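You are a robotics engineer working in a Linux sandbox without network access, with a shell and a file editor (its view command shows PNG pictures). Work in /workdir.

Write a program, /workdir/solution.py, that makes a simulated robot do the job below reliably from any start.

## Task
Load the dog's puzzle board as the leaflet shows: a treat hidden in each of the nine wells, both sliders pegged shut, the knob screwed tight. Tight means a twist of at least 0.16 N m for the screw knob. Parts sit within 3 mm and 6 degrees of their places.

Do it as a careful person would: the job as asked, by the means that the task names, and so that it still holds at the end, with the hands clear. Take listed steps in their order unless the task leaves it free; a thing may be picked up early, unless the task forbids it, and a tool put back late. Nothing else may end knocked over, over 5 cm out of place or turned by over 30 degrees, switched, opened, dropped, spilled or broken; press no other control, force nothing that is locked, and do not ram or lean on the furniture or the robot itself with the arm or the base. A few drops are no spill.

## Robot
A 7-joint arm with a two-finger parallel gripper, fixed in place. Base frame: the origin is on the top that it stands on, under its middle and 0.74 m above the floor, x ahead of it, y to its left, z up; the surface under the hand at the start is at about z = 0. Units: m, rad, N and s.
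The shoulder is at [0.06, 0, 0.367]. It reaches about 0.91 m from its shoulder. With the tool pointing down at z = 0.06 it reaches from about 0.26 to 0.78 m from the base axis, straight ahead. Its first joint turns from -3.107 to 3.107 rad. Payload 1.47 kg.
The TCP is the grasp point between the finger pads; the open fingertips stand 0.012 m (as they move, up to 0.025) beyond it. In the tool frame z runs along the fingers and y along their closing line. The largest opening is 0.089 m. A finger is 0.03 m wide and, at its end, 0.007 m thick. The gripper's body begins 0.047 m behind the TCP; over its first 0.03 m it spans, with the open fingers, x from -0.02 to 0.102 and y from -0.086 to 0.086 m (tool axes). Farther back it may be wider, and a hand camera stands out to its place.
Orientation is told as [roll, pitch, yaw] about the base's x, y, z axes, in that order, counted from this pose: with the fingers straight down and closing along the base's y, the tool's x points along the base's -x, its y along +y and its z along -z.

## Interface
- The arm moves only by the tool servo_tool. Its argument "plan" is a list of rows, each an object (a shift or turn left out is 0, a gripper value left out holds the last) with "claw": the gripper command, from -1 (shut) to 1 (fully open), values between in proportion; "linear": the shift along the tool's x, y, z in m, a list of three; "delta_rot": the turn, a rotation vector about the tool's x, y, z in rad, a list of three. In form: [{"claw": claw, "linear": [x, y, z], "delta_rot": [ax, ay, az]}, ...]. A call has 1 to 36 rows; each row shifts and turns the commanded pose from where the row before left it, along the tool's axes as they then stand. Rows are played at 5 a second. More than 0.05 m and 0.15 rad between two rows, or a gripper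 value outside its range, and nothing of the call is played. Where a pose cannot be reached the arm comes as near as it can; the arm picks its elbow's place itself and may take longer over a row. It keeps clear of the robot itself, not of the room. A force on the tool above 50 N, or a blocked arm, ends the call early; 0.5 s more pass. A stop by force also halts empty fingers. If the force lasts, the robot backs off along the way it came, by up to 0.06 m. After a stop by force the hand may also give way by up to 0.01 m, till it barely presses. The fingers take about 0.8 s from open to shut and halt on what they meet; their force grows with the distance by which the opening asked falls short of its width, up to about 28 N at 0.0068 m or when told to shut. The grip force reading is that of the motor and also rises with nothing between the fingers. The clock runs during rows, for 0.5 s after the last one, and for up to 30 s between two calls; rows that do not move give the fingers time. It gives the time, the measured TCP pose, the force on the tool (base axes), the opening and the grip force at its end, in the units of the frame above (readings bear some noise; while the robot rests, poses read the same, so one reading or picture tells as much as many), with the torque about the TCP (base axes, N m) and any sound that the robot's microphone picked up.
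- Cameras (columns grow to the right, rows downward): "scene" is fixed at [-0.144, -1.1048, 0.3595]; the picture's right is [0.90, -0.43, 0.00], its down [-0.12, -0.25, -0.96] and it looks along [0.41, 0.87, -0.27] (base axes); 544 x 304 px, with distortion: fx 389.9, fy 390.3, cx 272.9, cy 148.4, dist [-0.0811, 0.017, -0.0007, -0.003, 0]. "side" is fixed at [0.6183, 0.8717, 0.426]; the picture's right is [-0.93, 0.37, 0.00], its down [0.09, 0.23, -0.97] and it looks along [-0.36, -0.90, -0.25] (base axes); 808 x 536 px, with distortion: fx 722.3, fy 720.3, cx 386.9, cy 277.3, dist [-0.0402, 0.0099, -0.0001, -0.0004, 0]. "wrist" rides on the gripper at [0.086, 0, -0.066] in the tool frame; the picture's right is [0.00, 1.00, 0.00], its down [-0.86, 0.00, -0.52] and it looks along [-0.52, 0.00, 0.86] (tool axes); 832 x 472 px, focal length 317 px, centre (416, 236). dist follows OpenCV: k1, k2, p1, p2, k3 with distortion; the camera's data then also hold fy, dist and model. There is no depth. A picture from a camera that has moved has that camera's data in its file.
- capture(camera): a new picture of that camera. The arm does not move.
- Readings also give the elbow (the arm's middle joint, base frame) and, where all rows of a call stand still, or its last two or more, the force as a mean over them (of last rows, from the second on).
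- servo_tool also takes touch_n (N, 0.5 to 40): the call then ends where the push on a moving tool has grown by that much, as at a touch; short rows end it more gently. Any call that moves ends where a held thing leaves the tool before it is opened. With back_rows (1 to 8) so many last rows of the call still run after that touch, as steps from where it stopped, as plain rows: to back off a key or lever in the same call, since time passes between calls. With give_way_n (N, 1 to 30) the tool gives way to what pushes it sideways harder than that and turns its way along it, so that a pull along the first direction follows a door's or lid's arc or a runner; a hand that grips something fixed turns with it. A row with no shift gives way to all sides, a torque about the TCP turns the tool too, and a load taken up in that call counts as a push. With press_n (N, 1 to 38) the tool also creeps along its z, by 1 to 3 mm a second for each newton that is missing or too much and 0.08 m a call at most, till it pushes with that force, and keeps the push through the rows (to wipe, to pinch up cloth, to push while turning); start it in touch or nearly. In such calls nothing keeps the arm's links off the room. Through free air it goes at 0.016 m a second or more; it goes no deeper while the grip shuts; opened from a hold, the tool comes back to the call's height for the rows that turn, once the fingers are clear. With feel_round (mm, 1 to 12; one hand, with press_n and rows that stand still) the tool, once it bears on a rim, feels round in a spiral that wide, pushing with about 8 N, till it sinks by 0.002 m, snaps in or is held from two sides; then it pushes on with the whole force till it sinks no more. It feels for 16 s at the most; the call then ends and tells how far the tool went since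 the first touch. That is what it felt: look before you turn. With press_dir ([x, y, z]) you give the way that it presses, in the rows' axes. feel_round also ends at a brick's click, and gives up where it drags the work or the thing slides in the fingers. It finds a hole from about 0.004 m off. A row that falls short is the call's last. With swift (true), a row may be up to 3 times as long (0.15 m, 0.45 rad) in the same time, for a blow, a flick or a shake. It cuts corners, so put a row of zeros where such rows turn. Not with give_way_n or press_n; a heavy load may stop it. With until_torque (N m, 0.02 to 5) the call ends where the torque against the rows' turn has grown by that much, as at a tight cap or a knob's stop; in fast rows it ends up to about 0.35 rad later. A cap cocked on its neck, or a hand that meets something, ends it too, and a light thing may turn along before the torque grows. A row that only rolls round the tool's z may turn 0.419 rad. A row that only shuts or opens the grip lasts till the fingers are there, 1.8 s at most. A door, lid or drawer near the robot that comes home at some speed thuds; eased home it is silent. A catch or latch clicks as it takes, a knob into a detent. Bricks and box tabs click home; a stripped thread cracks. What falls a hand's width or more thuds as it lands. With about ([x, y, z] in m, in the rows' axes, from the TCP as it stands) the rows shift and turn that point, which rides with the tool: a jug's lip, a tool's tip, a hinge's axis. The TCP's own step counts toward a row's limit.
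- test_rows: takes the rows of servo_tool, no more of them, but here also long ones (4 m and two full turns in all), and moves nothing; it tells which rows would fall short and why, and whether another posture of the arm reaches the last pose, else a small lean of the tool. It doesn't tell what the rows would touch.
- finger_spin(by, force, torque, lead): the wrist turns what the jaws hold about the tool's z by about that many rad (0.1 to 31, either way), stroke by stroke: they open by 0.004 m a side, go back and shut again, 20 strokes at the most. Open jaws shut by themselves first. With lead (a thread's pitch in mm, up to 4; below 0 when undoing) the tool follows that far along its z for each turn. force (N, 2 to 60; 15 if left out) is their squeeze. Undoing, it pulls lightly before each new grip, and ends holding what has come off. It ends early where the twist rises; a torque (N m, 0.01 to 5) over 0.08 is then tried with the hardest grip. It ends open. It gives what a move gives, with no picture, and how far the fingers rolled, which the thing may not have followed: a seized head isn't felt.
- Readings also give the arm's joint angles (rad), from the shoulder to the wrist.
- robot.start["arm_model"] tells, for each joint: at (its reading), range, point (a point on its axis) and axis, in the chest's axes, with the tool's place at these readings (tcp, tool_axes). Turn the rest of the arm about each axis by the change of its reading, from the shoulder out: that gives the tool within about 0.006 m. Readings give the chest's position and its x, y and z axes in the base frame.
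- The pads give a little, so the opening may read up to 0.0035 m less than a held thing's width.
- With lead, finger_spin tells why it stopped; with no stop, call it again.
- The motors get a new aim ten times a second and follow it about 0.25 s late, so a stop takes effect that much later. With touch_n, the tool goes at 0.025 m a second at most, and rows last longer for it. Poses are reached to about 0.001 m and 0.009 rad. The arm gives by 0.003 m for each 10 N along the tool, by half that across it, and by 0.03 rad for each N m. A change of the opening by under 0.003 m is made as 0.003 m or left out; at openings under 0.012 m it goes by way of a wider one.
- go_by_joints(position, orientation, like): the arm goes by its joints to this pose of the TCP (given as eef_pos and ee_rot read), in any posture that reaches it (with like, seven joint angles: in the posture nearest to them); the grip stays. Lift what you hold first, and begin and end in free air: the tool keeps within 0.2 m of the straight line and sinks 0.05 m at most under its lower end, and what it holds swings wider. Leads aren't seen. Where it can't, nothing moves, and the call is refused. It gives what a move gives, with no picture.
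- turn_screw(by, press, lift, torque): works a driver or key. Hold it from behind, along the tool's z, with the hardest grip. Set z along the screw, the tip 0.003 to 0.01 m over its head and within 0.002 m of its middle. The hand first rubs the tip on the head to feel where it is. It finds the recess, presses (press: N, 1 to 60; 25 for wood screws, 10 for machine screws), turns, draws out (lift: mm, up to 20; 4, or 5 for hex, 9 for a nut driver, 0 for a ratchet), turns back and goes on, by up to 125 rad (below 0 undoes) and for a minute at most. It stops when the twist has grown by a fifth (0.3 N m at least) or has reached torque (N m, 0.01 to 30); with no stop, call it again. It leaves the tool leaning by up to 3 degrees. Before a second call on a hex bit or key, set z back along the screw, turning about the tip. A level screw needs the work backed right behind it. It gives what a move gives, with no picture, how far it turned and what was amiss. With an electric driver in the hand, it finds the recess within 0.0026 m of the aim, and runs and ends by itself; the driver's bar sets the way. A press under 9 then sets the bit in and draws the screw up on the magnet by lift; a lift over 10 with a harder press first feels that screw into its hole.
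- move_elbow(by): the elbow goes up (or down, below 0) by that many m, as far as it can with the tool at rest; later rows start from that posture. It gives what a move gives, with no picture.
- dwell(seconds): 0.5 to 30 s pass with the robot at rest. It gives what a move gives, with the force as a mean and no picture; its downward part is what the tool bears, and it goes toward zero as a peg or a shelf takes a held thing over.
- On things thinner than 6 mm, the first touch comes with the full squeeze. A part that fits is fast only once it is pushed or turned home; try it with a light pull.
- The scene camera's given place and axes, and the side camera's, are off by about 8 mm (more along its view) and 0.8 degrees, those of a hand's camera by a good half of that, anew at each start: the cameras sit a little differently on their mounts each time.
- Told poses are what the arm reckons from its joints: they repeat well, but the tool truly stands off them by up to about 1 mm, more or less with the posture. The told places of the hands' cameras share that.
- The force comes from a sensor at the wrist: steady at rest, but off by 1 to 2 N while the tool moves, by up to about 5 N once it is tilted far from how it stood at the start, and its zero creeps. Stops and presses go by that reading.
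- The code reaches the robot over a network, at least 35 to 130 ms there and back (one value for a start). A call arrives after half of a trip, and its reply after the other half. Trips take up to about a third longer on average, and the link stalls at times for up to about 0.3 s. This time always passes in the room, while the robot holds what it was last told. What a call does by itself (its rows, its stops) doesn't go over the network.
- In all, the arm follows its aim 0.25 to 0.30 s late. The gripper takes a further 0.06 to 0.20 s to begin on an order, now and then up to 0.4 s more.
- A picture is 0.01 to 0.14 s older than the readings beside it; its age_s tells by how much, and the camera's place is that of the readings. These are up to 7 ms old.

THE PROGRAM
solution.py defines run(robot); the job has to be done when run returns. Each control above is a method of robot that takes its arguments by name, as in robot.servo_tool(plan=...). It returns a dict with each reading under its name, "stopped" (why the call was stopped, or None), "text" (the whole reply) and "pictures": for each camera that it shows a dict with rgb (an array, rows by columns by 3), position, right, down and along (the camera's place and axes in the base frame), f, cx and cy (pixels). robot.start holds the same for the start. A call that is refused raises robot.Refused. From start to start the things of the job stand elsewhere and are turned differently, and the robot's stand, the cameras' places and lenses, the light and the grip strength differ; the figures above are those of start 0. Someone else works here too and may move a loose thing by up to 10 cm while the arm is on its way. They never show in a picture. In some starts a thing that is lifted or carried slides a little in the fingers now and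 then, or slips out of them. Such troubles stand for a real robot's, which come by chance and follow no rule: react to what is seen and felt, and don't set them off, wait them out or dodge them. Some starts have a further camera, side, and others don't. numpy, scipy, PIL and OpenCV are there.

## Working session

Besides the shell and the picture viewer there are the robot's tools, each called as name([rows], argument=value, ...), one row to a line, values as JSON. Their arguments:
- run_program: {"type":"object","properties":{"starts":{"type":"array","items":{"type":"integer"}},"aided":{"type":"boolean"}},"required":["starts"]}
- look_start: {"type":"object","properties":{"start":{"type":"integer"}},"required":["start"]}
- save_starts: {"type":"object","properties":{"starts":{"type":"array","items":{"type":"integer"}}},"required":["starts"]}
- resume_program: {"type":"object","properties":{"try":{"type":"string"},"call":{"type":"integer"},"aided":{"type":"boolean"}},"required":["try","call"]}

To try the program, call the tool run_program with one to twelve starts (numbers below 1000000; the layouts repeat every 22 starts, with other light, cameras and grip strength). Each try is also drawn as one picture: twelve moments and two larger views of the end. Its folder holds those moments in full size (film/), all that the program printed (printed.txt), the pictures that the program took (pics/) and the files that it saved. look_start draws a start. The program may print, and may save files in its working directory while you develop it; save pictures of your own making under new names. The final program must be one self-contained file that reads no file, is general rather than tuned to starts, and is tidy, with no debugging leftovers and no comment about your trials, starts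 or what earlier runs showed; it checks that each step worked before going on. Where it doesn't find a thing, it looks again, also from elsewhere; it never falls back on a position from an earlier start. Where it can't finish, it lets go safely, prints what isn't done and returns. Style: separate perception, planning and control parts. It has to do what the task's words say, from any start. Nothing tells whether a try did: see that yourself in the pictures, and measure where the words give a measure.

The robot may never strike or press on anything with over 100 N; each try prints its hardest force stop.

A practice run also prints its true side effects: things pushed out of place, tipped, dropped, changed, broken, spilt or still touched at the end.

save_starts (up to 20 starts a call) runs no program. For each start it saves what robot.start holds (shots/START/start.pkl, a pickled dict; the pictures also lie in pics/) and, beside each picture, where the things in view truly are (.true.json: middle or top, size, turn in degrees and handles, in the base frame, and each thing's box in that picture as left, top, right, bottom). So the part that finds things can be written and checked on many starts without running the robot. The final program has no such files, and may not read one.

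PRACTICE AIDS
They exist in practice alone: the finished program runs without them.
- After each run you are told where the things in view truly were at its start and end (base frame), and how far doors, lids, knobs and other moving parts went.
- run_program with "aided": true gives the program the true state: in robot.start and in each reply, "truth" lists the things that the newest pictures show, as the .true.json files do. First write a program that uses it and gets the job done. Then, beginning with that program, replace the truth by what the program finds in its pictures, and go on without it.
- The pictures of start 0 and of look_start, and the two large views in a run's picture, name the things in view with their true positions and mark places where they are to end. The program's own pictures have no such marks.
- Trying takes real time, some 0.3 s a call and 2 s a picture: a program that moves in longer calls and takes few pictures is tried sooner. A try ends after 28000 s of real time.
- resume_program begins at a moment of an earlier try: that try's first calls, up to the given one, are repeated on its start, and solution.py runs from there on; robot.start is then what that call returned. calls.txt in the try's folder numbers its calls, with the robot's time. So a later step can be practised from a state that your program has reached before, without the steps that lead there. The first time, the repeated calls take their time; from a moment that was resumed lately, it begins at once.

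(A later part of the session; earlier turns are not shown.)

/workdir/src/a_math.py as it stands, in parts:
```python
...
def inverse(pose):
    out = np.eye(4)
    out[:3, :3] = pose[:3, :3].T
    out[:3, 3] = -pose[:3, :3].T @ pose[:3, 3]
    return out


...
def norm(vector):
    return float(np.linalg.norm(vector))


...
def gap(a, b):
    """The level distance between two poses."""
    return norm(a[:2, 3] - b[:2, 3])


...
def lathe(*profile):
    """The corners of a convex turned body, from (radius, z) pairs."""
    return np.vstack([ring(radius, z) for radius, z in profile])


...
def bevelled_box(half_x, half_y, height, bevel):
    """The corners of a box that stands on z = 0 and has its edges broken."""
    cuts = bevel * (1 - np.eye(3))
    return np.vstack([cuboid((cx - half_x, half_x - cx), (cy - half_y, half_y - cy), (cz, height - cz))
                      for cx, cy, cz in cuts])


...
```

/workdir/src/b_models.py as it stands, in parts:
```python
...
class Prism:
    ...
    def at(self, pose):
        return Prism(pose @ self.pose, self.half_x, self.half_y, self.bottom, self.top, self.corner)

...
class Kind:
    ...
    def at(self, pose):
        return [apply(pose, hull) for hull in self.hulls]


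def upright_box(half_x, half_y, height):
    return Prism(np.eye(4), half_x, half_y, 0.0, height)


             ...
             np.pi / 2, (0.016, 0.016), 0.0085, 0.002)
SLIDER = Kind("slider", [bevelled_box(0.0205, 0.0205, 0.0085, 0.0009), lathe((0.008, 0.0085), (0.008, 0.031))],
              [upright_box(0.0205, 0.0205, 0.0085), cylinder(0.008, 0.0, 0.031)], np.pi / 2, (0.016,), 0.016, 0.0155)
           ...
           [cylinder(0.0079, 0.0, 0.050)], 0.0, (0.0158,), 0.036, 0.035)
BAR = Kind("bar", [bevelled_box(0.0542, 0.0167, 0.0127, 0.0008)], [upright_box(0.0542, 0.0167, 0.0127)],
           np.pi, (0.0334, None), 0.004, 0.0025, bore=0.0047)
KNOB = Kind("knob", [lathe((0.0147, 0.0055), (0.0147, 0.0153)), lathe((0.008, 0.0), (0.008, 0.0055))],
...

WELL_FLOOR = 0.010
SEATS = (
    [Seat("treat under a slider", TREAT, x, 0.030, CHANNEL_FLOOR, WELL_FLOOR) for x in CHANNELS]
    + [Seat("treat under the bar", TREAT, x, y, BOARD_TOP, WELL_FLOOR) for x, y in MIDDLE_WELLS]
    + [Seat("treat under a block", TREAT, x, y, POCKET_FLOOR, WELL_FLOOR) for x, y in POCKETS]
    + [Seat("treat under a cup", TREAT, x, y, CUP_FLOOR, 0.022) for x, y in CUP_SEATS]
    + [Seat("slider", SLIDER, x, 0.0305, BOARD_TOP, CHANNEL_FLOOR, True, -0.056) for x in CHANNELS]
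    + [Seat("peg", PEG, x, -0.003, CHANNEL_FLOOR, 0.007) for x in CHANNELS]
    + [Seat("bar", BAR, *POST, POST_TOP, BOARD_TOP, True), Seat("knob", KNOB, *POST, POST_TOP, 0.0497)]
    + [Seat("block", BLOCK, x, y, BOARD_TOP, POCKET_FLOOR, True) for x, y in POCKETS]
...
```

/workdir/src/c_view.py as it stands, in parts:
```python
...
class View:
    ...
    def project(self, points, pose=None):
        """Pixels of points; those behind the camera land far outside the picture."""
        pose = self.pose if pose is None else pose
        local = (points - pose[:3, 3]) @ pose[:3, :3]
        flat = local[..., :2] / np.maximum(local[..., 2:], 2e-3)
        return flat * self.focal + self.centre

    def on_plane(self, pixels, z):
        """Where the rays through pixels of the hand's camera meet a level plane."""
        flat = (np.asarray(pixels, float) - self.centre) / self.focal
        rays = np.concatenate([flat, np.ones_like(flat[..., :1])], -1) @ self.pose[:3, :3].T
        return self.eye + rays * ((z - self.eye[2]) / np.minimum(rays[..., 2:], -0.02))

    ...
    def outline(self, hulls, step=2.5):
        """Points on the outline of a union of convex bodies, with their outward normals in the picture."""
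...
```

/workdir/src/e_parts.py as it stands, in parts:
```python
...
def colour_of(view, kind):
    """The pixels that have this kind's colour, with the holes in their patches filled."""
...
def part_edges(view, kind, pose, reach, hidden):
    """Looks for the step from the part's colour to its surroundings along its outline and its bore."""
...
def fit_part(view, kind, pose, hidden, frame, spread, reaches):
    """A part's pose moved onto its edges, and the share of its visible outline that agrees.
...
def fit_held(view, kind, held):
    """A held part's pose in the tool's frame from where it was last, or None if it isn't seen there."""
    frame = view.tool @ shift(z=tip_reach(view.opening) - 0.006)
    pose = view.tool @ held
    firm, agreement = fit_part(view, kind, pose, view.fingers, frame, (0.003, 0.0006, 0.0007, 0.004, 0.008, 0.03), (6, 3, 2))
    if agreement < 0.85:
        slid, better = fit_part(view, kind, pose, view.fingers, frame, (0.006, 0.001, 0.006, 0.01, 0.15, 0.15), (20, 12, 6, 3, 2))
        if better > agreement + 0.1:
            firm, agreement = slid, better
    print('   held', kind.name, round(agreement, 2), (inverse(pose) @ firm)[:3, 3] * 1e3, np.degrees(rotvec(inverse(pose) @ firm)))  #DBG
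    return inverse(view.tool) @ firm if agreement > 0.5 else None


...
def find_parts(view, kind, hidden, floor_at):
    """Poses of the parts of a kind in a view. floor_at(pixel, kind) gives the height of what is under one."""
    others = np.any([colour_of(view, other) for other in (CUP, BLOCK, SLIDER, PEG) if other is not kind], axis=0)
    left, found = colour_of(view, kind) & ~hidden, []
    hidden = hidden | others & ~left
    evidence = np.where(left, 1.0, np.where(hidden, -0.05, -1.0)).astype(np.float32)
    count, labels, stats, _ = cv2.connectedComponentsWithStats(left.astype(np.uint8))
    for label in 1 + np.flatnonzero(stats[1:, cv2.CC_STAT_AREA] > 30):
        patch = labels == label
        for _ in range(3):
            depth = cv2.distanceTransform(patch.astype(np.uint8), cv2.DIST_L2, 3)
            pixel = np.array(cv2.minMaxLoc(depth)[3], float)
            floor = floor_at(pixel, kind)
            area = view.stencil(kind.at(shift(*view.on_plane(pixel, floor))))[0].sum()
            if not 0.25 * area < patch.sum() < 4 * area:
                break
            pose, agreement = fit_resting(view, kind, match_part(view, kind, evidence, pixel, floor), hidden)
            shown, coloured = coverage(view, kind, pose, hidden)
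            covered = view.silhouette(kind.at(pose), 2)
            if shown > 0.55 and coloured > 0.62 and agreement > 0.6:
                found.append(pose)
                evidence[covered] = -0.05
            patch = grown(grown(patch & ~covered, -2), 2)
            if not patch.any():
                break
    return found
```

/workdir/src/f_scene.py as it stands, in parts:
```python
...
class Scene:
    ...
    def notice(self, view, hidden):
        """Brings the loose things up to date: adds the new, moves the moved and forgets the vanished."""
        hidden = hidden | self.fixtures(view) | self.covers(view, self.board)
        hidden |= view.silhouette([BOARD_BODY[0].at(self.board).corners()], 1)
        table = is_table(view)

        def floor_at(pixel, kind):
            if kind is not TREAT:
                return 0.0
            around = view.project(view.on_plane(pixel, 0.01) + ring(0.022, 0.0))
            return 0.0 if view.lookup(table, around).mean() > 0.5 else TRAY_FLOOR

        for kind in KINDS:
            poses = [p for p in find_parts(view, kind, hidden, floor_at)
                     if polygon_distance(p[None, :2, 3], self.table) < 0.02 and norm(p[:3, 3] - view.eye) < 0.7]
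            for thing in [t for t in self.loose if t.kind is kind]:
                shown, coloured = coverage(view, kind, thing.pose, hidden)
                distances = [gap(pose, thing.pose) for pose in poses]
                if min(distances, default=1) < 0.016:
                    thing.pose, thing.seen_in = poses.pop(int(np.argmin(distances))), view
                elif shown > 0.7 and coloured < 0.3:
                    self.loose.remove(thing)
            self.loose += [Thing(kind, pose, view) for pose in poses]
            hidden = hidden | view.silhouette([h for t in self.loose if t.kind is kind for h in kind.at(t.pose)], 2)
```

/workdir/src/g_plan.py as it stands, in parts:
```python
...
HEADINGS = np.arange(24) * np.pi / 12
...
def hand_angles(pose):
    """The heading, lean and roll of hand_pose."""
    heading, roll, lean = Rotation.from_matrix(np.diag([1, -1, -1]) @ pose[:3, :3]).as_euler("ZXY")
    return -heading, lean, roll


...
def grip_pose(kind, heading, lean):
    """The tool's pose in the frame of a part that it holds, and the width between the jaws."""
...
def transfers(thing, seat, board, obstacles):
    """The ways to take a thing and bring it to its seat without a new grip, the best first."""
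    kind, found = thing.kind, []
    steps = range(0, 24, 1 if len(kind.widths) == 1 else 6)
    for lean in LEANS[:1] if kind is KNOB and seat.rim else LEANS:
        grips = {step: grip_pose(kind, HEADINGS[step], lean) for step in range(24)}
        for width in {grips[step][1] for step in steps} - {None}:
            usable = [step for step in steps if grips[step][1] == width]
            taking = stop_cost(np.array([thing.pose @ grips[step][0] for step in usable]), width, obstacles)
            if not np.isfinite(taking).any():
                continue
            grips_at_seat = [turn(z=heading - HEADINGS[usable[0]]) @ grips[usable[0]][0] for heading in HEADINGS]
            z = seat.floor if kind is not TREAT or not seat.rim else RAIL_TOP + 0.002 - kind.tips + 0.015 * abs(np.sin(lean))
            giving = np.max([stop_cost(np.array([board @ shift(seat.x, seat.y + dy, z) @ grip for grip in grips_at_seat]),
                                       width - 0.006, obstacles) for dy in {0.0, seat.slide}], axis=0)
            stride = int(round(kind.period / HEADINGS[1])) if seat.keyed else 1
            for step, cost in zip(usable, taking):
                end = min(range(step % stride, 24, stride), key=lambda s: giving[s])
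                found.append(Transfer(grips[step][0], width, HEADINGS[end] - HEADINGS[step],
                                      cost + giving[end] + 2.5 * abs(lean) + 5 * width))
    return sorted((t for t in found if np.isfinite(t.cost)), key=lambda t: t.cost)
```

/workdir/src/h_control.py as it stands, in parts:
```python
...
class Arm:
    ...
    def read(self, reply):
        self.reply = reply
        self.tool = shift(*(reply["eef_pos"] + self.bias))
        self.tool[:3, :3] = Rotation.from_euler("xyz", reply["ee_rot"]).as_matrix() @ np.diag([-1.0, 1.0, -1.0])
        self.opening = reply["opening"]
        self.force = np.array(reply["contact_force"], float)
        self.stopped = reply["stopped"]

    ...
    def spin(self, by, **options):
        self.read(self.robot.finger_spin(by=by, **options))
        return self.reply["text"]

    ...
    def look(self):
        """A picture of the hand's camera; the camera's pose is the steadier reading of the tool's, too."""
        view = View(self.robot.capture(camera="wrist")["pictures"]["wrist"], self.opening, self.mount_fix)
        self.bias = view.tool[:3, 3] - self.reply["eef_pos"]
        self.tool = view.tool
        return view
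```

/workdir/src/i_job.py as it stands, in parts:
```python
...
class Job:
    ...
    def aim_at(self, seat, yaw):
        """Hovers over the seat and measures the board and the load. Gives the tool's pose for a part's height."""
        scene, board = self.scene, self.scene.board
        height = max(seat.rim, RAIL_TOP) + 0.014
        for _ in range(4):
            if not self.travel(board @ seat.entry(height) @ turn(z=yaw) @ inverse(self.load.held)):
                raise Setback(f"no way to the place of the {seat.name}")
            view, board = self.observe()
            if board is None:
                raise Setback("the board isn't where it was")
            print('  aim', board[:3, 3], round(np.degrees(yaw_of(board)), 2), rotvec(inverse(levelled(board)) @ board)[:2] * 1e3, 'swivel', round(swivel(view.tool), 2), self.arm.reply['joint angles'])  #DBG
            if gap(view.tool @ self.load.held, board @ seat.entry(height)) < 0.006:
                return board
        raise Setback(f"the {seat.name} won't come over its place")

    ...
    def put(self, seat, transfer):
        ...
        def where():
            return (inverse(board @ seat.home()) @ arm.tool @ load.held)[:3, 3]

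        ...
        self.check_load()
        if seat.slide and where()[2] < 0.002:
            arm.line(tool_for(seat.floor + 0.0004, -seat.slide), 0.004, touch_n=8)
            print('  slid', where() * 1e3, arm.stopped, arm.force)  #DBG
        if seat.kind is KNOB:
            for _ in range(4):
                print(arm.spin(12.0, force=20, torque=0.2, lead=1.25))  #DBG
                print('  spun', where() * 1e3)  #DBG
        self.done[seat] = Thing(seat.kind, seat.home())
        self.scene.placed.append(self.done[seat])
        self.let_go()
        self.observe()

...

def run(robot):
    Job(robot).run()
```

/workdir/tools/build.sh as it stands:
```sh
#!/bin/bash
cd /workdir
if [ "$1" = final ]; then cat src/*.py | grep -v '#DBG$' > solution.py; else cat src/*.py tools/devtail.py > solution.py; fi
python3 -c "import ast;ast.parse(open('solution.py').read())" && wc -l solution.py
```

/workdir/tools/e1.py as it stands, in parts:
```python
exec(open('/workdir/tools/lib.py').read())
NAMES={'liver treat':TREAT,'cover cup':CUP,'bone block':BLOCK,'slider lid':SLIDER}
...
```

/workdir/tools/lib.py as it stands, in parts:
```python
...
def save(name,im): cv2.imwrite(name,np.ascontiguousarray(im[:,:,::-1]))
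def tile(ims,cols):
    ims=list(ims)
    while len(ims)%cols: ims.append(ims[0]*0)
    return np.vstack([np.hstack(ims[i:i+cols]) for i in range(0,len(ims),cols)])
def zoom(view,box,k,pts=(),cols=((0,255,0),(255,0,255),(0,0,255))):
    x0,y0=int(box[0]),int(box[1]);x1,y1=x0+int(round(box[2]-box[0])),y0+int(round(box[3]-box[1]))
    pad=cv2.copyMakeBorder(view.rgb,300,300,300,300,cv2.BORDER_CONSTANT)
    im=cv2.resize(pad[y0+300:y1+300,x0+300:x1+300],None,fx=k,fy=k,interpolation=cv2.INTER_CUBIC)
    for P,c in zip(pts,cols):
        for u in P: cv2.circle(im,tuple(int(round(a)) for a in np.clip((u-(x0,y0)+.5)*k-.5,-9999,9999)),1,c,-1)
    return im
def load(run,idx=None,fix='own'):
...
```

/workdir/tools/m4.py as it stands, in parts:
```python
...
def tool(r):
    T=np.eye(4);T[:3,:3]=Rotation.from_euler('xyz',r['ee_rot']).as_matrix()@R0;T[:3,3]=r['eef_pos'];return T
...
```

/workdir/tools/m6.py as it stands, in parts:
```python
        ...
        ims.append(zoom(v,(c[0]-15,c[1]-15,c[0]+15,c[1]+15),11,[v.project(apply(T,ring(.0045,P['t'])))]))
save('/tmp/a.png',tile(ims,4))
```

```bash
cd /workdir && cut -c1-175 runs/009_start5/log.txt | sed -n '1,26p;62,140p'
```

```text
[21 p6] calibrated [ 0.083 -1.778 -6.684] [0.572 6.112 4.607] [1.951 0.438 1.267 1.132 0.462 0.655]
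[21 p6] loose [3, 2, 1, 2, 2, 1, 9]
[21 p6] treat under a slider -0.126
[24 p7]   take [0.156 0.322 0.004] 79 off 0.8 2 swivel/lean 0.09 0.0 cost 1.99 [0.735, 0.218, 0.466, 2.712, -0.407, 0.255, 0.255]
[27 p7]   gripped 0.014 24.1 [-0.106 -0.167  0.031]
[31 p8]    held treat 0.91 [-0.562  0.    -0.206] [0.002 0.006 0.126]
[31 p8]   aim [ 0.266  0.064 -0.   ] -94.24 [ 0.227 -0.365] swivel 0.06 [0.323, 0.117, 0.288, 2.815, -0.175, 0.211, 0.07]
[33 p8]   down [ 0.173 -0.436 22.864] None [ 0.1  0.  -0.1]
[36 p9] treat under a slider 0.126
[39 p10]   take [0.218 0.404 0.004] 73 off 0.6 0 swivel/lean 0.07 0.0 cost 1.99 [0.7, 0.442, 0.447, 2.354, -0.463, 0.429, 0.267]
[42 p10]   gripped 0.0148 23.6 [ 0.813 -0.013 -0.477]
[46 p11]    held treat 0.7 [-0.535  0.007 -0.269] [0.006 0.01  0.393]
[46 p11]   aim [ 0.266  0.064 -0.   ] -94.24 [-1.043 -0.889] swivel -0.06 [-0.236, -0.044, -0.033, 3.053, 0.003, 0.138, 0.058]
[48 p11]   down [-0.001 -0.517 22.423] None [ 0.  -0.2  0.2]
[51 p12] treat under the bar -0.036
[54 p13] SETBACK the treat isn't where it was
[57 p14]   take [0.201 0.313 0.004] -6 off 1.0 -3 swivel/lean 0.31 0.0 cost 1.11 [0.707, 0.222, 0.368, 2.693, -0.346, 0.251, -0.105]
[60 p14]   gripped 0.0148 23.6 [-0.405  0.861 -0.105]
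[64 p15]    held treat 0.0 [0. 0. 0.] [0. 0. 0.]
[64 p15]   aim [ 0.266  0.064 -0.   ] -94.26 [ 0.282 -0.292] swivel -0.01 [0.272, -0.08, 0.225, 3.082, 0.089, 0.141, -0.042]
[66 p15]   down [-0.665  0.119 19.971] None [0.1 0.1 0.1]
[69 p16] treat under the bar 0.036
[72 p17]   take [0.254 0.35  0.004] 72 off 0.1 2 swivel/lean 0.2 -0.15 cost 1.56 [0.618, 0.424, 0.426, 2.334, -0.363, 0.602, 0.106]
[75 p17]   gripped 0.0148 23.7 [-0.46   0.678  0.231]
[79 p18]    held treat 0.48 [ 0.139  0.002 -0.048] [ 0.011 -0.     0.071]
[79 p18]   aim [ 0.265  0.064 -0.   ] -94.24 [-0.096 -0.469] swivel 0.04 [0.047, -0.091, 0.112, 3.042, 0.016, 0.34, -0.042]
[175 p37]    held slider 0.86 [-2.869  3.125 -5.128] [-0.607 -0.228 -0.19 ]
[175 p37]   aim [ 0.266  0.064 -0.   ] -94.26 [-0.038 -0.217] swivel -0.33 [-0.236, -0.04, 1.073, 2.95, 0.183, 0.213, 0.204]
[177 p37]   above [ -0.383 -56.206  13.052]
[178 p37]   down [ -0.186 -56.191   5.052] stopped in row 7: the force on the tool changed by as much as was asked; the commanded pose now lies on the row's line, as far along
[181 p38] slider 0.126
[184 p39]   take [ 0.13  -0.205 -0.   ] 61 off 1.6 0 swivel/lean 0.21 -0.15 cost 2.05 [-1.428, -0.059, 0.209, 3.004, -0.049, 0.346, -0.148]
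[187 p39]   gripped 0.0157 23.8 [ 0.564 -0.481 -0.206]
[191 p40]    held slider 0.95 [ 0.826  1.469 -1.617] [ 0.971 -0.583  0.165]
[191 p40]   aim [ 0.266  0.064 -0.   ] -94.22 [-0.876 -0.213] swivel -0.26 [-0.752, -0.251, 0.538, 3.11, 0.463, 0.429, -0.073]
[192 p40]   above [  0.549 -56.154  13.412]
[193 p40]   down [ -0.1   -55.342   7.119] stopped in row 6: the force on the tool changed by as much as was asked; the commanded pose now lies on the row's line, as far along
[196 p41] peg -0.126
[199 p42]   take [ 0.086 -0.279 -0.   ] 3 off 0.9 0 swivel/lean -0.04 0.15 cost 1.38 [-1.681, -0.086, 0.232, 3.046, 0.049, 0.035, 0.028]
[202 p42]   gripped 0.016 24.1 [ 0.543  0.3   -0.41 ]
[206 p43]    held peg 0.97 [-0.113  0.083 -0.19 ] [0.204 0.125 0.47 ]
[206 p43]   aim [ 0.265  0.064 -0.   ] -94.27 [-0.463 -0.178] swivel -0.55 [0.403, -0.129, 0.339, 3.012, -0.269, 0.12, 0.817]
[209 p43]   above [ 0.884 -1.576 22.117]
[210 p43]   down [ 0.683 -1.37  22.017] stopped in row 2: the force on the tool changed by as much as was asked; the commanded pose now lies on the row's line, as far along as
[213 p44] peg 0.126
[216 p45]   take [ 0.143 -0.388 -0.   ] -4 off 0.6 0 swivel/lean -0.03 -0.15 cost 1.67 [-0.742, 0.367, -0.599, 2.363, 0.361, 0.656, -0.251]
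[219 p45]   gripped 0.016 23.4 [-0.315  0.893  0.048]
[223 p46]    held peg 0.95 [-0.657 -0.608  0.308] [-0.161  0.165 -0.705]
[223 p46]   aim [ 0.266  0.064 -0.   ] -94.23 [-0.69  -0.112] swivel -0.28 [-0.103, -0.281, -0.288, 3.054, -0.099, 0.503, 0.305]
[226 p46]   above [ 0.407  0.023 22.533]
[227 p46]   down [-0.406 -0.285 13.417] stopped in row 7: the force on the tool changed by as much as was asked; the commanded pose now lies on the row's line, as far along as
[230 p47] bar 0.0
[233 p48]   take [0.4   0.307 0.   ] 62 off 3.2 0 swivel/lean 0.36 0.0 cost 2.24 [0.578, 0.466, 0.147, 2.281, -0.168, 0.403, -0.232]
[236 p48]   gripped 0.036 24.1 [-0.229 -0.565 -0.715]
[238 p48] SETBACK the jaws didn't close on the bar
[241 p49]   take [0.401 0.307 0.   ] 62 off 1.0 0 swivel/lean 0.35 0.0 cost 2.24 [0.567, 0.469, 0.15, 2.274, -0.171, 0.408, -0.236]
[244 p49]   gripped 0.036 23.6 [ 0.242 -0.166  0.362]
[246 p49] SETBACK the jaws didn't close on the bar
[246 p49] knob 0.0
[249 p50]   take [ 0.259 -0.374 -0.   ] 0 off 0.2 0 swivel/lean 0.03 0.0 cost 1.32 [-0.557, 0.44, -0.464, 2.388, 0.506, 0.4, -0.403]
[252 p50]   gripped 0.0292 24.1 [0.576 0.345 0.144]
[256 p51]    held knob 0.96 [-0.396  0.803 -0.422] [-0.095 -0.049  0.054]
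[256 p51]   aim [ 0.265  0.064 -0.   ] -94.25 [-0.496 -0.221] swivel -0.12 [0.346, -0.279, -0.068, 3.156, -0.07, 0.258, 0.164]
[257 p51]   above [-0.554 -0.039 15.688]
[258 p51]   down [ 0.852 -0.549  6.587] stopped in row 7: the force on the tool changed by as much as was asked; the commanded pose now lies on the row's line, as far along as
[259 p51] clock: 372.4
eef_pos: [0.2622, 0.0648, 0.0835]
ee_rot: [0.005, -0.01, -2.398]
contact_force: [0.1, -0.5, 0.3]
mean force: [0.01, -0.36, 0.28]
wrist_torque: [0.07, 0.0, 0.0]
opening: 0.0445
grip_force: 0.0
joint angles: [0.295, -0.089, -0.007, 3.128, -0.087, 0.112, -0.367]
elbow: [0.0852, 0.007, 0.664]
chest position: [0.0, -0.0001, 0.367]
chest axes: [[1.0, 0.0, 0.0], [0.0, 1.0, 0.0], [0.0, 0.0, 1.0]]
fingers rolled: 12.008
strokes: 6
[259 p51]   spun [0.557 0.35  3.692]
[260 p51] clock: 422.3
eef_pos: [0.2615, 0.0655, 0.0816]
ee_rot: [0.009, -0.028, -1.85]
contact_force: [0.0, -0.5, 0.4]
mean force: [0.01, -0.43, 0.14]
wrist_torque: [0.08, -0.01, 0.0]
opening: 0.0445
grip_force: 0.0
joint angles: [0.206, -0.073, 0.058, 3.122, -0.244, 0.103, -0.785]
elbow: [0.089, 0.0089, 0.6627]
chest position: [0.0, -0.0001, 0.367]
chest axes: [[1.0, 0.0, 0.0], [0.0, 1.0, 0.0], [0.0, 0.0, 1.0]]
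fingers rolled: 12.008
strokes: 6
[260 p51]   spun [ 0.588 -0.068  1.808]
[261 p51] clock: 484.5
eef_pos: [0.2493, 0.077, 0.062]
ee_rot: [-0.016, 0.018, 0.171]
contact_force: [-0.3, -0.2, 0.3]
mean force: [-0.64, 0.02, 3.38]
wrist_torque: [0.04, -0.06, -0.01]
opening: 0.0436
grip_force: 0.1
joint angles: [-0.126, 0.11, 0.194, 3.028, -1.096, 0.044, -2.15]
elbow: [0.1439, 0.0001, 0.6529]
```

```bash
cd /workdir && cut -c1-150 runs/009_start5/log.txt | sed -n '140,175p' | grep -v -E '^(chest|elbow|joint|contact|mean|grip_)' ; grep -E '^(178|193|210|258) ' runs/009_start5/trace.txt | cut -c1-560; grep -E 'slider' runs/009_start5/log.txt | cut -c1-150 | tail -8 | head -5
cat > tools/pic.py <<'E'
# pic.py run cols scale idx[:x0,y0,x1,y1] ...
exec(open('/workdir/tools/lib.py').read())
run,cols,k=sys.argv[1],int(sys.argv[2]),float(sys.argv[3])
A=[a.split(':') for a in sys.argv[4:]];V=load(run,[int(a[0]) for a in A]);ims=[];box=(0,0,832,472)
for a in A:
    if len(a)>1: box=eval(a[1])
    z=zoom(V[int(a[0])],box,k).copy();cv2.putText(z,a[0],(3,18),0,.6,(255,0,0),2);ims.append(z)
save('/tmp/a.png',tile(ims,cols))
E
python3 tools/pic.py runs/009_start5 3 1.25 13:216,130,616,400 15 29 37 40 43 48 51 52
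```

```text
fingers rolled: 9.442
strokes: 8
[261 p51]   spun [-10.586 -13.147 -17.813]
[262 p51] clock: 487.8
eef_pos: [0.2473, 0.0779, 0.0625]
ee_rot: [-0.009, 0.009, 0.152]
wrist_torque: [0.04, -0.08, -0.01]
opening: 0.0284
stops so far: 1, the hardest at 54 N
stopped: the force on the tool passed its limit at 54 N (the readings are from after the stop); the commanded pose is now the measured one
fingers rolled: 0.017
strokes: 1
[262 p51]   spun [-11.609 -14.998 -17.318]
[265 p52] block -0.045
[268 p53]   take [ 0.292 -0.279  0.   ] 80 off 0.3 -1 swivel/lean 0.71 -0.15 cost 2.25 [-0.265, 0.344, -0.52, 2.52, 0.194, 0.45, -0.799]
[271 p53]   gripped 0.0608 23.5 [ 0.321  0.614 -0.766]
[275 p54]    held block 0.99 [ 0.098 -0.604  0.259] [-0.146  0.059 -0.219]
[275 p54] SETBACK the board isn't where it was
178 servo_tool {'plan': 9, 'touch_n': 8} -> clock: 219.6 | eef_pos: [0.2533, 0.1953, 0.0777] | ee_rot: [-0.002, -0.01, -2.69] | contact_force: [-0.2, -0.2, 0.1] | wrist_torque: [0.02, -0.04, 0.0] | opening: 0.016 | grip_force: 24.0 | joint angles: [-0.188, 0.157, 0.805, 2.887, -0.618, 0.19, 0.768] | stopped in row 7: the force on the tool changed by as much as was asked; the commanded pose now lies on the row's line, as far along as the tool got
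193 servo_tool {'plan': 9, 'touch_n': 8} -> clock: 238.1 | eef_pos: [0.2342, -0.0606, 0.0778] | ee_rot: [0.001, -0.129, 2.545] | contact_force: [0.0, 0.2, 0.0] | wrist_torque: [0.07, -0.05, -0.01] | opening: 0.0157 | grip_force: 23.9 | joint angles: [-0.794, -0.103, 0.571, 3.112, 0.401, 0.258, -0.028] | stopped in row 6: the force on the tool changed by as much as was asked; the commanded pose now lies on the row's line, as far along as the tool got
210 servo_tool {'plan': 13, 'touch_n': 8} -> clock: 259.9 | eef_pos: [0.2676, 0.1893, 0.0901] | ee_rot: [-0.002, 0.148, -2.96] | contact_force: [-0.3, -0.5, 2.8] | wrist_torque: [-0.02, 0.03, -0.01] | opening: 0.0157 | grip_force: 23.7 | joint angles: [0.099, 0.068, 0.435, 2.902, -1.124, 0.086, 1.468] | stopped in row 2: the force on the tool changed by as much as was asked; the commanded pose now lies on the row's line, as far along as the tool got
258 servo_tool {'plan': 10, 'touch_n': 8} -> clock: 322.8 | eef_pos: [0.2612, 0.0643, 0.0864] | ee_rot: [0.007, -0.001, -2.953] | contact_force: [-1.2, -1.0, 2.3] | wrist_torque: [0.05, 0.02, -0.03] | opening: 0.0292 | grip_force: 23.7 | joint angles: [0.328, -0.119, -0.045, 3.138, -0.093, 0.126, 0.185] | stopped in row 7: the force on the tool changed by as much as was asked; the commanded pose now lies on the row's line, as far along as the tool got
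[21 p6] treat under a slider -0.126
[36 p9] treat under a slider 0.126
[165 p35] slider -0.126
[175 p37]    held slider 0.86 [-2.869  3.125 -5.128] [-0.607 -0.228 -0.19 ]
[181 p38] slider 0.126
```

View /tmp/a.png

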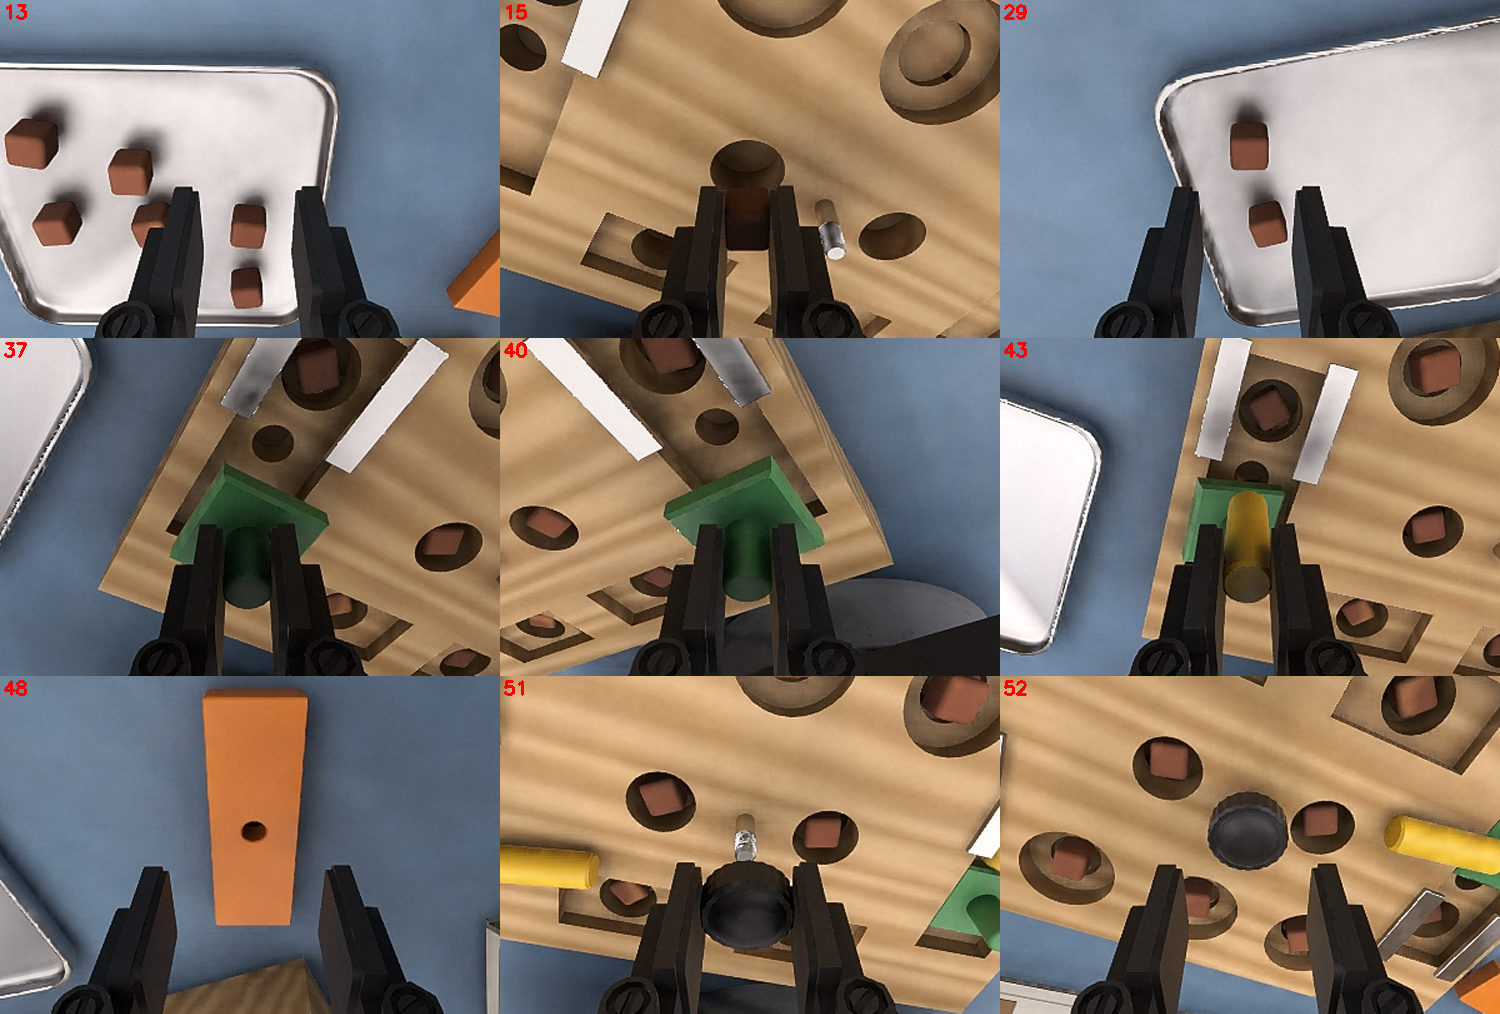

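```bash
cd /workdir && grep -E '^(259|261) ' runs/009_start5/trace.txt | sed 's/.*mean force/mean force/' | cut -c1-600; cat > /tmp/c.py <<'E'
exec(open('/workdir/tools/lib.py').read())
V=load('runs/009_start5',(36,37,39,40,48,49,51,54));ims=[]
for i,j in ((36,37),(39,40)):
    v=V[j];t=[t for t in v.info['truth'] if 'slider' in t['name']];print([(a['centre'],a['yaw'],a['tilt'],a['size']) for a in t],v.tool[:3,3],np.degrees(hand_angles(v.tool)))
    lean=round(hand_angles(v.tool)[1]/.15)*.15
    best=max(((fit_part(v,SLIDER,v.tool@inverse(grip_pose(SLIDER,h,lean)[0]),v.fingers,v.tool,(0.003, 0.0006, 0.0007, 0.004, 0.008, 0.03),(6,3,2)),h) for h in HEADINGS[:6]),key=lambda a:a[0][1])
    p=best[0][0];nom=v.tool@inverse(grip_pose(SLIDER,best[1],lean)[0]);print(best[0][1],(inverse(nom)@p)[:3,3]*1e3)
    e=part_edges(v,SLIDER,p,3,v.fingers)
    z=zoom(v,(336,210,496,370),4.5,[v.project(v.outline(SLIDER.at(nom))[0]),e.pixels]);ims.append((255*(z/255)**.7).astype(np.uint8))
save('/tmp/a.png',tile(ims,2))
for i in (48,49):
    v=V[i];c,_=cv2.findContours(colour_of(v,BAR).astype(np.uint8),0,1);c=max(c,key=len)[:,0]
    for h in (.008,.010,.012): print(h,np.round(np.array(cv2.minAreaRect(v.on_plane(c,h)[:,:2].astype(np.float32))[1])*1e3,1),end=' ')
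    print()
E
python3 /tmp/c.py
```

```text
mean force: [0.01, -0.36, 0.28] | wrist_torque: [0.07, 0.0, 0.0] | opening: 0.0445 | grip_force: 0.0 | joint angles: [0.295, -0.089, -0.007, 3.128, -0.087, 0.112, -0.367] | fingers rolled: 12.008 | strokes: 6
mean force: [-0.64, 0.02, 3.38] | wrist_torque: [0.04, -0.06, -0.01] | opening: 0.0436 | grip_force: 0.1 | joint angles: [-0.126, 0.11, 0.194, 3.028, -1.096, 0.044, -2.15] | fingers rolled: 9.442 | strokes: 8
[([0.13, -0.204, 0.016], -119.0, 0, [0.041, 0.041, 0.031])] [0.25082643 0.19060552 0.09571249] [25.87609991 -0.07406924  0.29411133]
0.6354166666666666 [-0.96115492 -0.4988861  -0.13048111]
[([0.231, -0.059, 0.07], -95.0, 1, [0.041, 0.041, 0.031])] [ 0.23257655 -0.06116791  0.09679678] [-34.61847563  -8.6258468    0.3858563 ]
0.8282828282828283 [-0.08031951  0.03630749 -0.40416523]
0.008 [113.3  36.6] 0.01 [111.6  36.1] 0.012 [110.   35.6] 
0.008 [112.9  36.5] 0.01 [111.3  36. ] 0.012 [109.6  35.4] 
```

View /tmp/a.png

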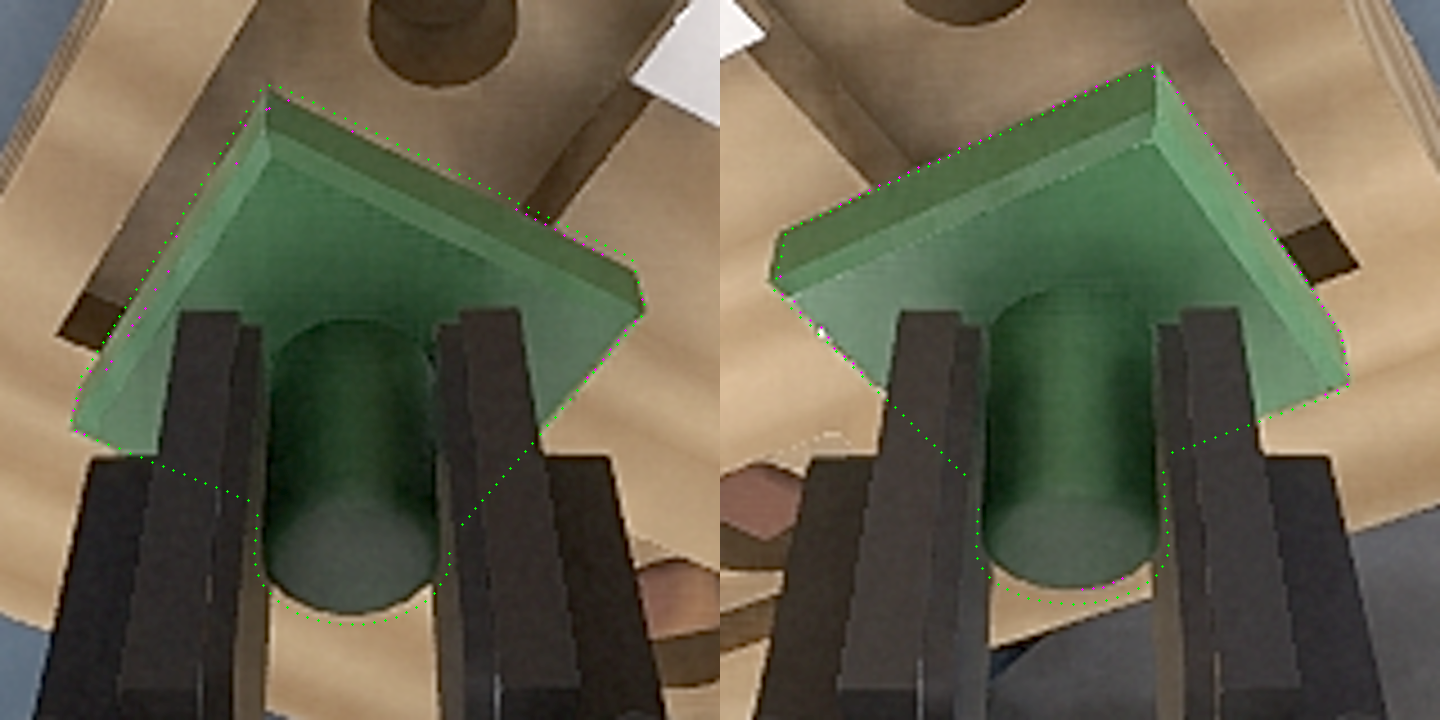

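```bash
cd /workdir && python3 - <<'E'
p='src/b_models.py';s=open(p).read()
s=s.replace('''[bevelled_box(0.0542, 0.0167, 0.0127, 0.0008)], [upright_box(0.0542, 0.0167, 0.0127)],
           np.pi, (0.0334, None)''','''[bevelled_box(0.055, 0.018, 0.012, 0.0012)], [upright_box(0.055, 0.018, 0.012)],
           np.pi, (0.036, None)''')
s=s.replace("WELL_FLOOR = 0.010\n","")
s=s.replace("CHANNEL_FLOOR, WELL_FLOOR)","CHANNEL_FLOOR, 0.008)").replace("BOARD_TOP, WELL_FLOOR)","BOARD_TOP, 0.018)").replace("POCKET_FLOOR, WELL_FLOOR)","POCKET_FLOOR, 0.010)").replace("CUP_FLOOR, 0.022)","CUP_FLOOR, 0.021)")
s=s.replace("POST_TOP, 0.0497)","POST_TOP, 0.049)")
s=s.replace("lathe((0.008, 0.0085), (0.008, 0.031))]","lathe((0.008, 0.0085), (0.008, 0.030), (0.007, 0.031))]")
open(p,'w').write(s)

p='src/e_parts.py';s=open(p).read()
a=s.index('    firm, agreement = fit_part');b=s.index("    print('   held'")
s=s[:a]+'''    firm, agreement = fit_part(view, kind, pose, view.fingers, frame, (0.001, 0.0006, 0.0004, 0.002, 0.004, 0.03), (6, 3, 2))
    if agreement < 0.5 or norm((firm - pose)[:3, 3]) > 0.0022:
        slid, better = fit_part(view, kind, pose, view.fingers, frame, (0.002, 0.0006, 0.005, 0.005, 0.1, 0.1), (20, 12, 6, 3, 2))
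        print('   slid?', round(agreement, 2), round(better, 2))  #DBG
        if better > agreement - 0.05:
            firm, agreement = slid, better
'''+s[b:]
s=s.replace("(inverse(pose) @ firm)[:3, 3] * 1e3, np.degrees","view.tool[:3, :3].T @ (firm - pose)[:3, 3] * 1e3, np.degrees")
open(p,'w').write(s)

p='src/f_scene.py';s=open(p).read()
s=s.replace("elif shown > 0.7 and coloured < 0.3:","elif shown > 0.7 and coloured < 0.3 or any(gap(pose, thing.pose) < 0.016 for pose in found):")
s=s.replace("            poses = [p for p in find_parts","            found = [p for p in find_parts")
s=s.replace("            for thing in [t for t in self.loose if t.kind is kind]:","            poses = list(found)\n            for thing in [t for t in self.loose if t.kind is kind]:")
open(p,'w').write(s)
p='src/e_parts.py';s=open(p).read()
s=s.replace("if shown > 0.55 and coloured > 0.62 and agreement > 0.6:","if shown > 0.55 and coloured > 0.62 and agreement > 0.6 and all(gap(pose, p) > 0.014 for p in found):")
open(p,'w').write(s)

p='src/g_plan.py';s=open(p).read()
s=s.replace('''            stride = int(round(kind.period''','''            giving += 3 * np.cos(HEADINGS) ** 2 if seat.slide else 0
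            stride = int(round(kind.period''')
open(p,'w').write(s)

p='src/i_job.py';s=open(p).read()
a=s.index('            for _ in range(4):\n                print(arm.spin');b=s.index("        self.done[seat]")
s=s[:a]+'''            for _ in range(8):
                arm.spin(6.0, force=20, torque=0.2, lead=1.25)
                print('  spun', where() * 1e3, {k: v for k, v in arm.reply.items() if k in ('stopped', 'wrist_torque', 'fingers rolled', 'strokes', 'contact_force', 'joint angles')}, arm.reply['text'].split('strokes')[-1])  #DBG
                arm.look()
                if arm.stopped or arm.reply['fingers rolled'] < 5.5:
                    break
'''+s[b:]
open(p,'w').write(s)
p='tools/devtail.py';s=open(p).read()
s=s.replace("def run(robot):","import os as _os\nif _os.path.exists('/workdir/dev.py'): exec(open('/workdir/dev.py').read())\ndef run(robot):")
open(p,'w').write(s)
E
echo "SEATS=[s for s in SEATS if s.kind is not TREAT]" > dev.py; tools/build.sh
```

```text
1503 solution.py
```

run_program(starts=[5,12], aided=true)

```text
start 5: the program ran to its end; ended at 449 s after 208 calls; force stops 0; side effects: none; picture: runs/010_start5/film.png
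truly, at the start (base frame, m): puzzle board middle [0.266, 0.065, 0.031], turned -94.0 degrees; liver treat middle [0.172, 0.413, 0.012], turned -112.0 degrees; liver treat middle [0.164, 0.368, 0.012], turned -95.0 degrees; liver treat middle [0.155, 0.322, 0.012], turned -101.0 degrees; liver treat middle [0.217, 0.404, 0.012], turned -107.0 degrees; liver treat middle [0.209, 0.359, 0.012], turned -90.0 degrees; liver treat middle [0.2, 0.314, 0.012], turned -96.0 degrees; liver treat middle [0.263, 0.395, 0.012], turned -102.0 degrees; liver treat middle [0.254, 0.35, 0.012], turned -108.0 degrees; liver treat middle [0.245, 0.305, 0.012], turned -91.0 degrees; cover cup middle [0.364, -0.167, 0.024], turned 6.0 degrees; cover cup middle [0.354, -0.235, 0.024], turned 6.0 degrees; cover cup middle [0.378, -0.311, 0.024], turned 32.0 degrees; bone block middle [0.297, -0.151, 0.013], turned -84.0 degrees; bone block middle [0.292, -0.278, 0.013], turned -100.0 degrees; slider lid middle [0.13, -0.204, 0.016], turned -119.0 degrees
truly, at the end (base frame, m): puzzle board middle [0.265, 0.064, 0.031], turned -94.0 degrees; liver treat middle [0.172, 0.413, 0.012], turned -112.0 degrees; liver treat middle [0.164, 0.368, 0.012], turned -95.0 degrees; liver treat middle [0.155, 0.322, 0.012], turned -101.0 degrees; liver treat middle [0.217, 0.404, 0.012], turned -107.0 degrees; liver treat middle [0.209, 0.359, 0.012], turned -90.0 degrees; liver treat middle [0.2, 0.314, 0.012], turned -96.0 degrees; liver treat middle [0.263, 0.395, 0.012], turned -102.0 degrees; liver treat middle [0.254, 0.35, 0.012], turned -108.0 degrees; liver treat middle [0.245, 0.305, 0.012], turned -91.0 degrees; cover cup middle [0.326, -0.005, 0.05], turned 64.0 degrees; cover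 cup middle [0.331, 0.059, 0.05], turned 53.0 degrees; cover cup middle [0.335, 0.123, 0.05], turned 103.0 degrees; bone block middle [0.194, 0.025, 0.042], turned -94.0 degrees; bone block middle [0.201, 0.115, 0.042], turned -94.0 degrees; slider lid middle [0.285, -0.063, 0.043], turned -94.0 degrees
real 497 cpu 12

start 12: the program ran to its end; ended at 244 s after 177 calls; force stops 0; side effects: none; picture: runs/010_start12/film.png
truly, at the start (base frame, m): puzzle board middle [0.252, -0.25, 0.031], turned -103.0 degrees; liver treat middle [0.183, 0.093, 0.012], turned -89.0 degrees; liver treat middle [0.193, 0.048, 0.012], turned -72.0 degrees; liver treat middle [0.203, 0.003, 0.012], turned -78.0 degrees; liver treat middle [0.228, 0.103, 0.012], turned -84.0 degrees; liver treat middle [0.238, 0.058, 0.012], turned -67.0 degrees; liver treat middle [0.248, 0.013, 0.012], turned -73.0 degrees; liver treat middle [0.273, 0.113, 0.012], turned -79.0 degrees; liver treat middle [0.283, 0.068, 0.012], turned -85.0 degrees; liver treat middle [0.293, 0.023, 0.012], turned -68.0 degrees; cover cup middle [0.39, -0.476, 0.024], turned 3.0 degrees; cover cup middle [0.376, -0.568, 0.024], turned 1.0 degrees; cover cup middle [0.402, -0.673, 0.024], turned -7.0 degrees; bone block middle [0.282, -0.48, 0.013], turned -86.0 degrees; bone block middle [0.286, -0.603, 0.013], turned -92.0 degrees; slider lid middle [0.193, -0.498, 0.016], turned -81.0 degrees
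truly, at the end (base frame, m): puzzle board middle [0.252, -0.25, 0.031], turned -103.0 degrees; liver treat middle [0.183, 0.093, 0.012], turned -89.0 degrees; liver treat middle [0.193, 0.048, 0.012], turned -72.0 degrees; liver treat middle [0.203, 0.003, 0.012], turned -78.0 degrees; liver treat middle [0.228, 0.103, 0.012], turned -84.0 degrees; liver treat middle [0.238, 0.058, 0.012], turned -67.0 degrees; liver treat middle [0.248, 0.013, 0.012], turned -73.0 degrees; liver treat middle [0.273, 0.113, 0.012], turned -79.0 degrees; liver treat middle [0.283, 0.068, 0.012], turned -85.0 degrees; liver treat middle [0.293, 0.023, 0.012], turned -68.0 degrees; cover cup middle [0.33, -0.202, 0.05], turned 23.0 degrees; cover cup middle [0.316, -0.265, 0.05], turned 22.0 degrees; cover cup middle [0.469, -0.612, 0.024], turned -7.0 degrees; bone block middle [0.196, -0.191, 0.042], turned -103.0 degrees; bone block middle [0.176, -0.279, 0.042], turned -103.0 degrees; slider lid middle [0.254, -0.379, 0.043], turned -14.0 degrees
[74 p16] SETBACK the peg isn't where it was
[74 p16] SETBACK no way to a peg
[174 p36] SETBACK the cup isn't where it was
[177 p37] SETBACK the cup isn't where it was
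real 238 cpu 12
```

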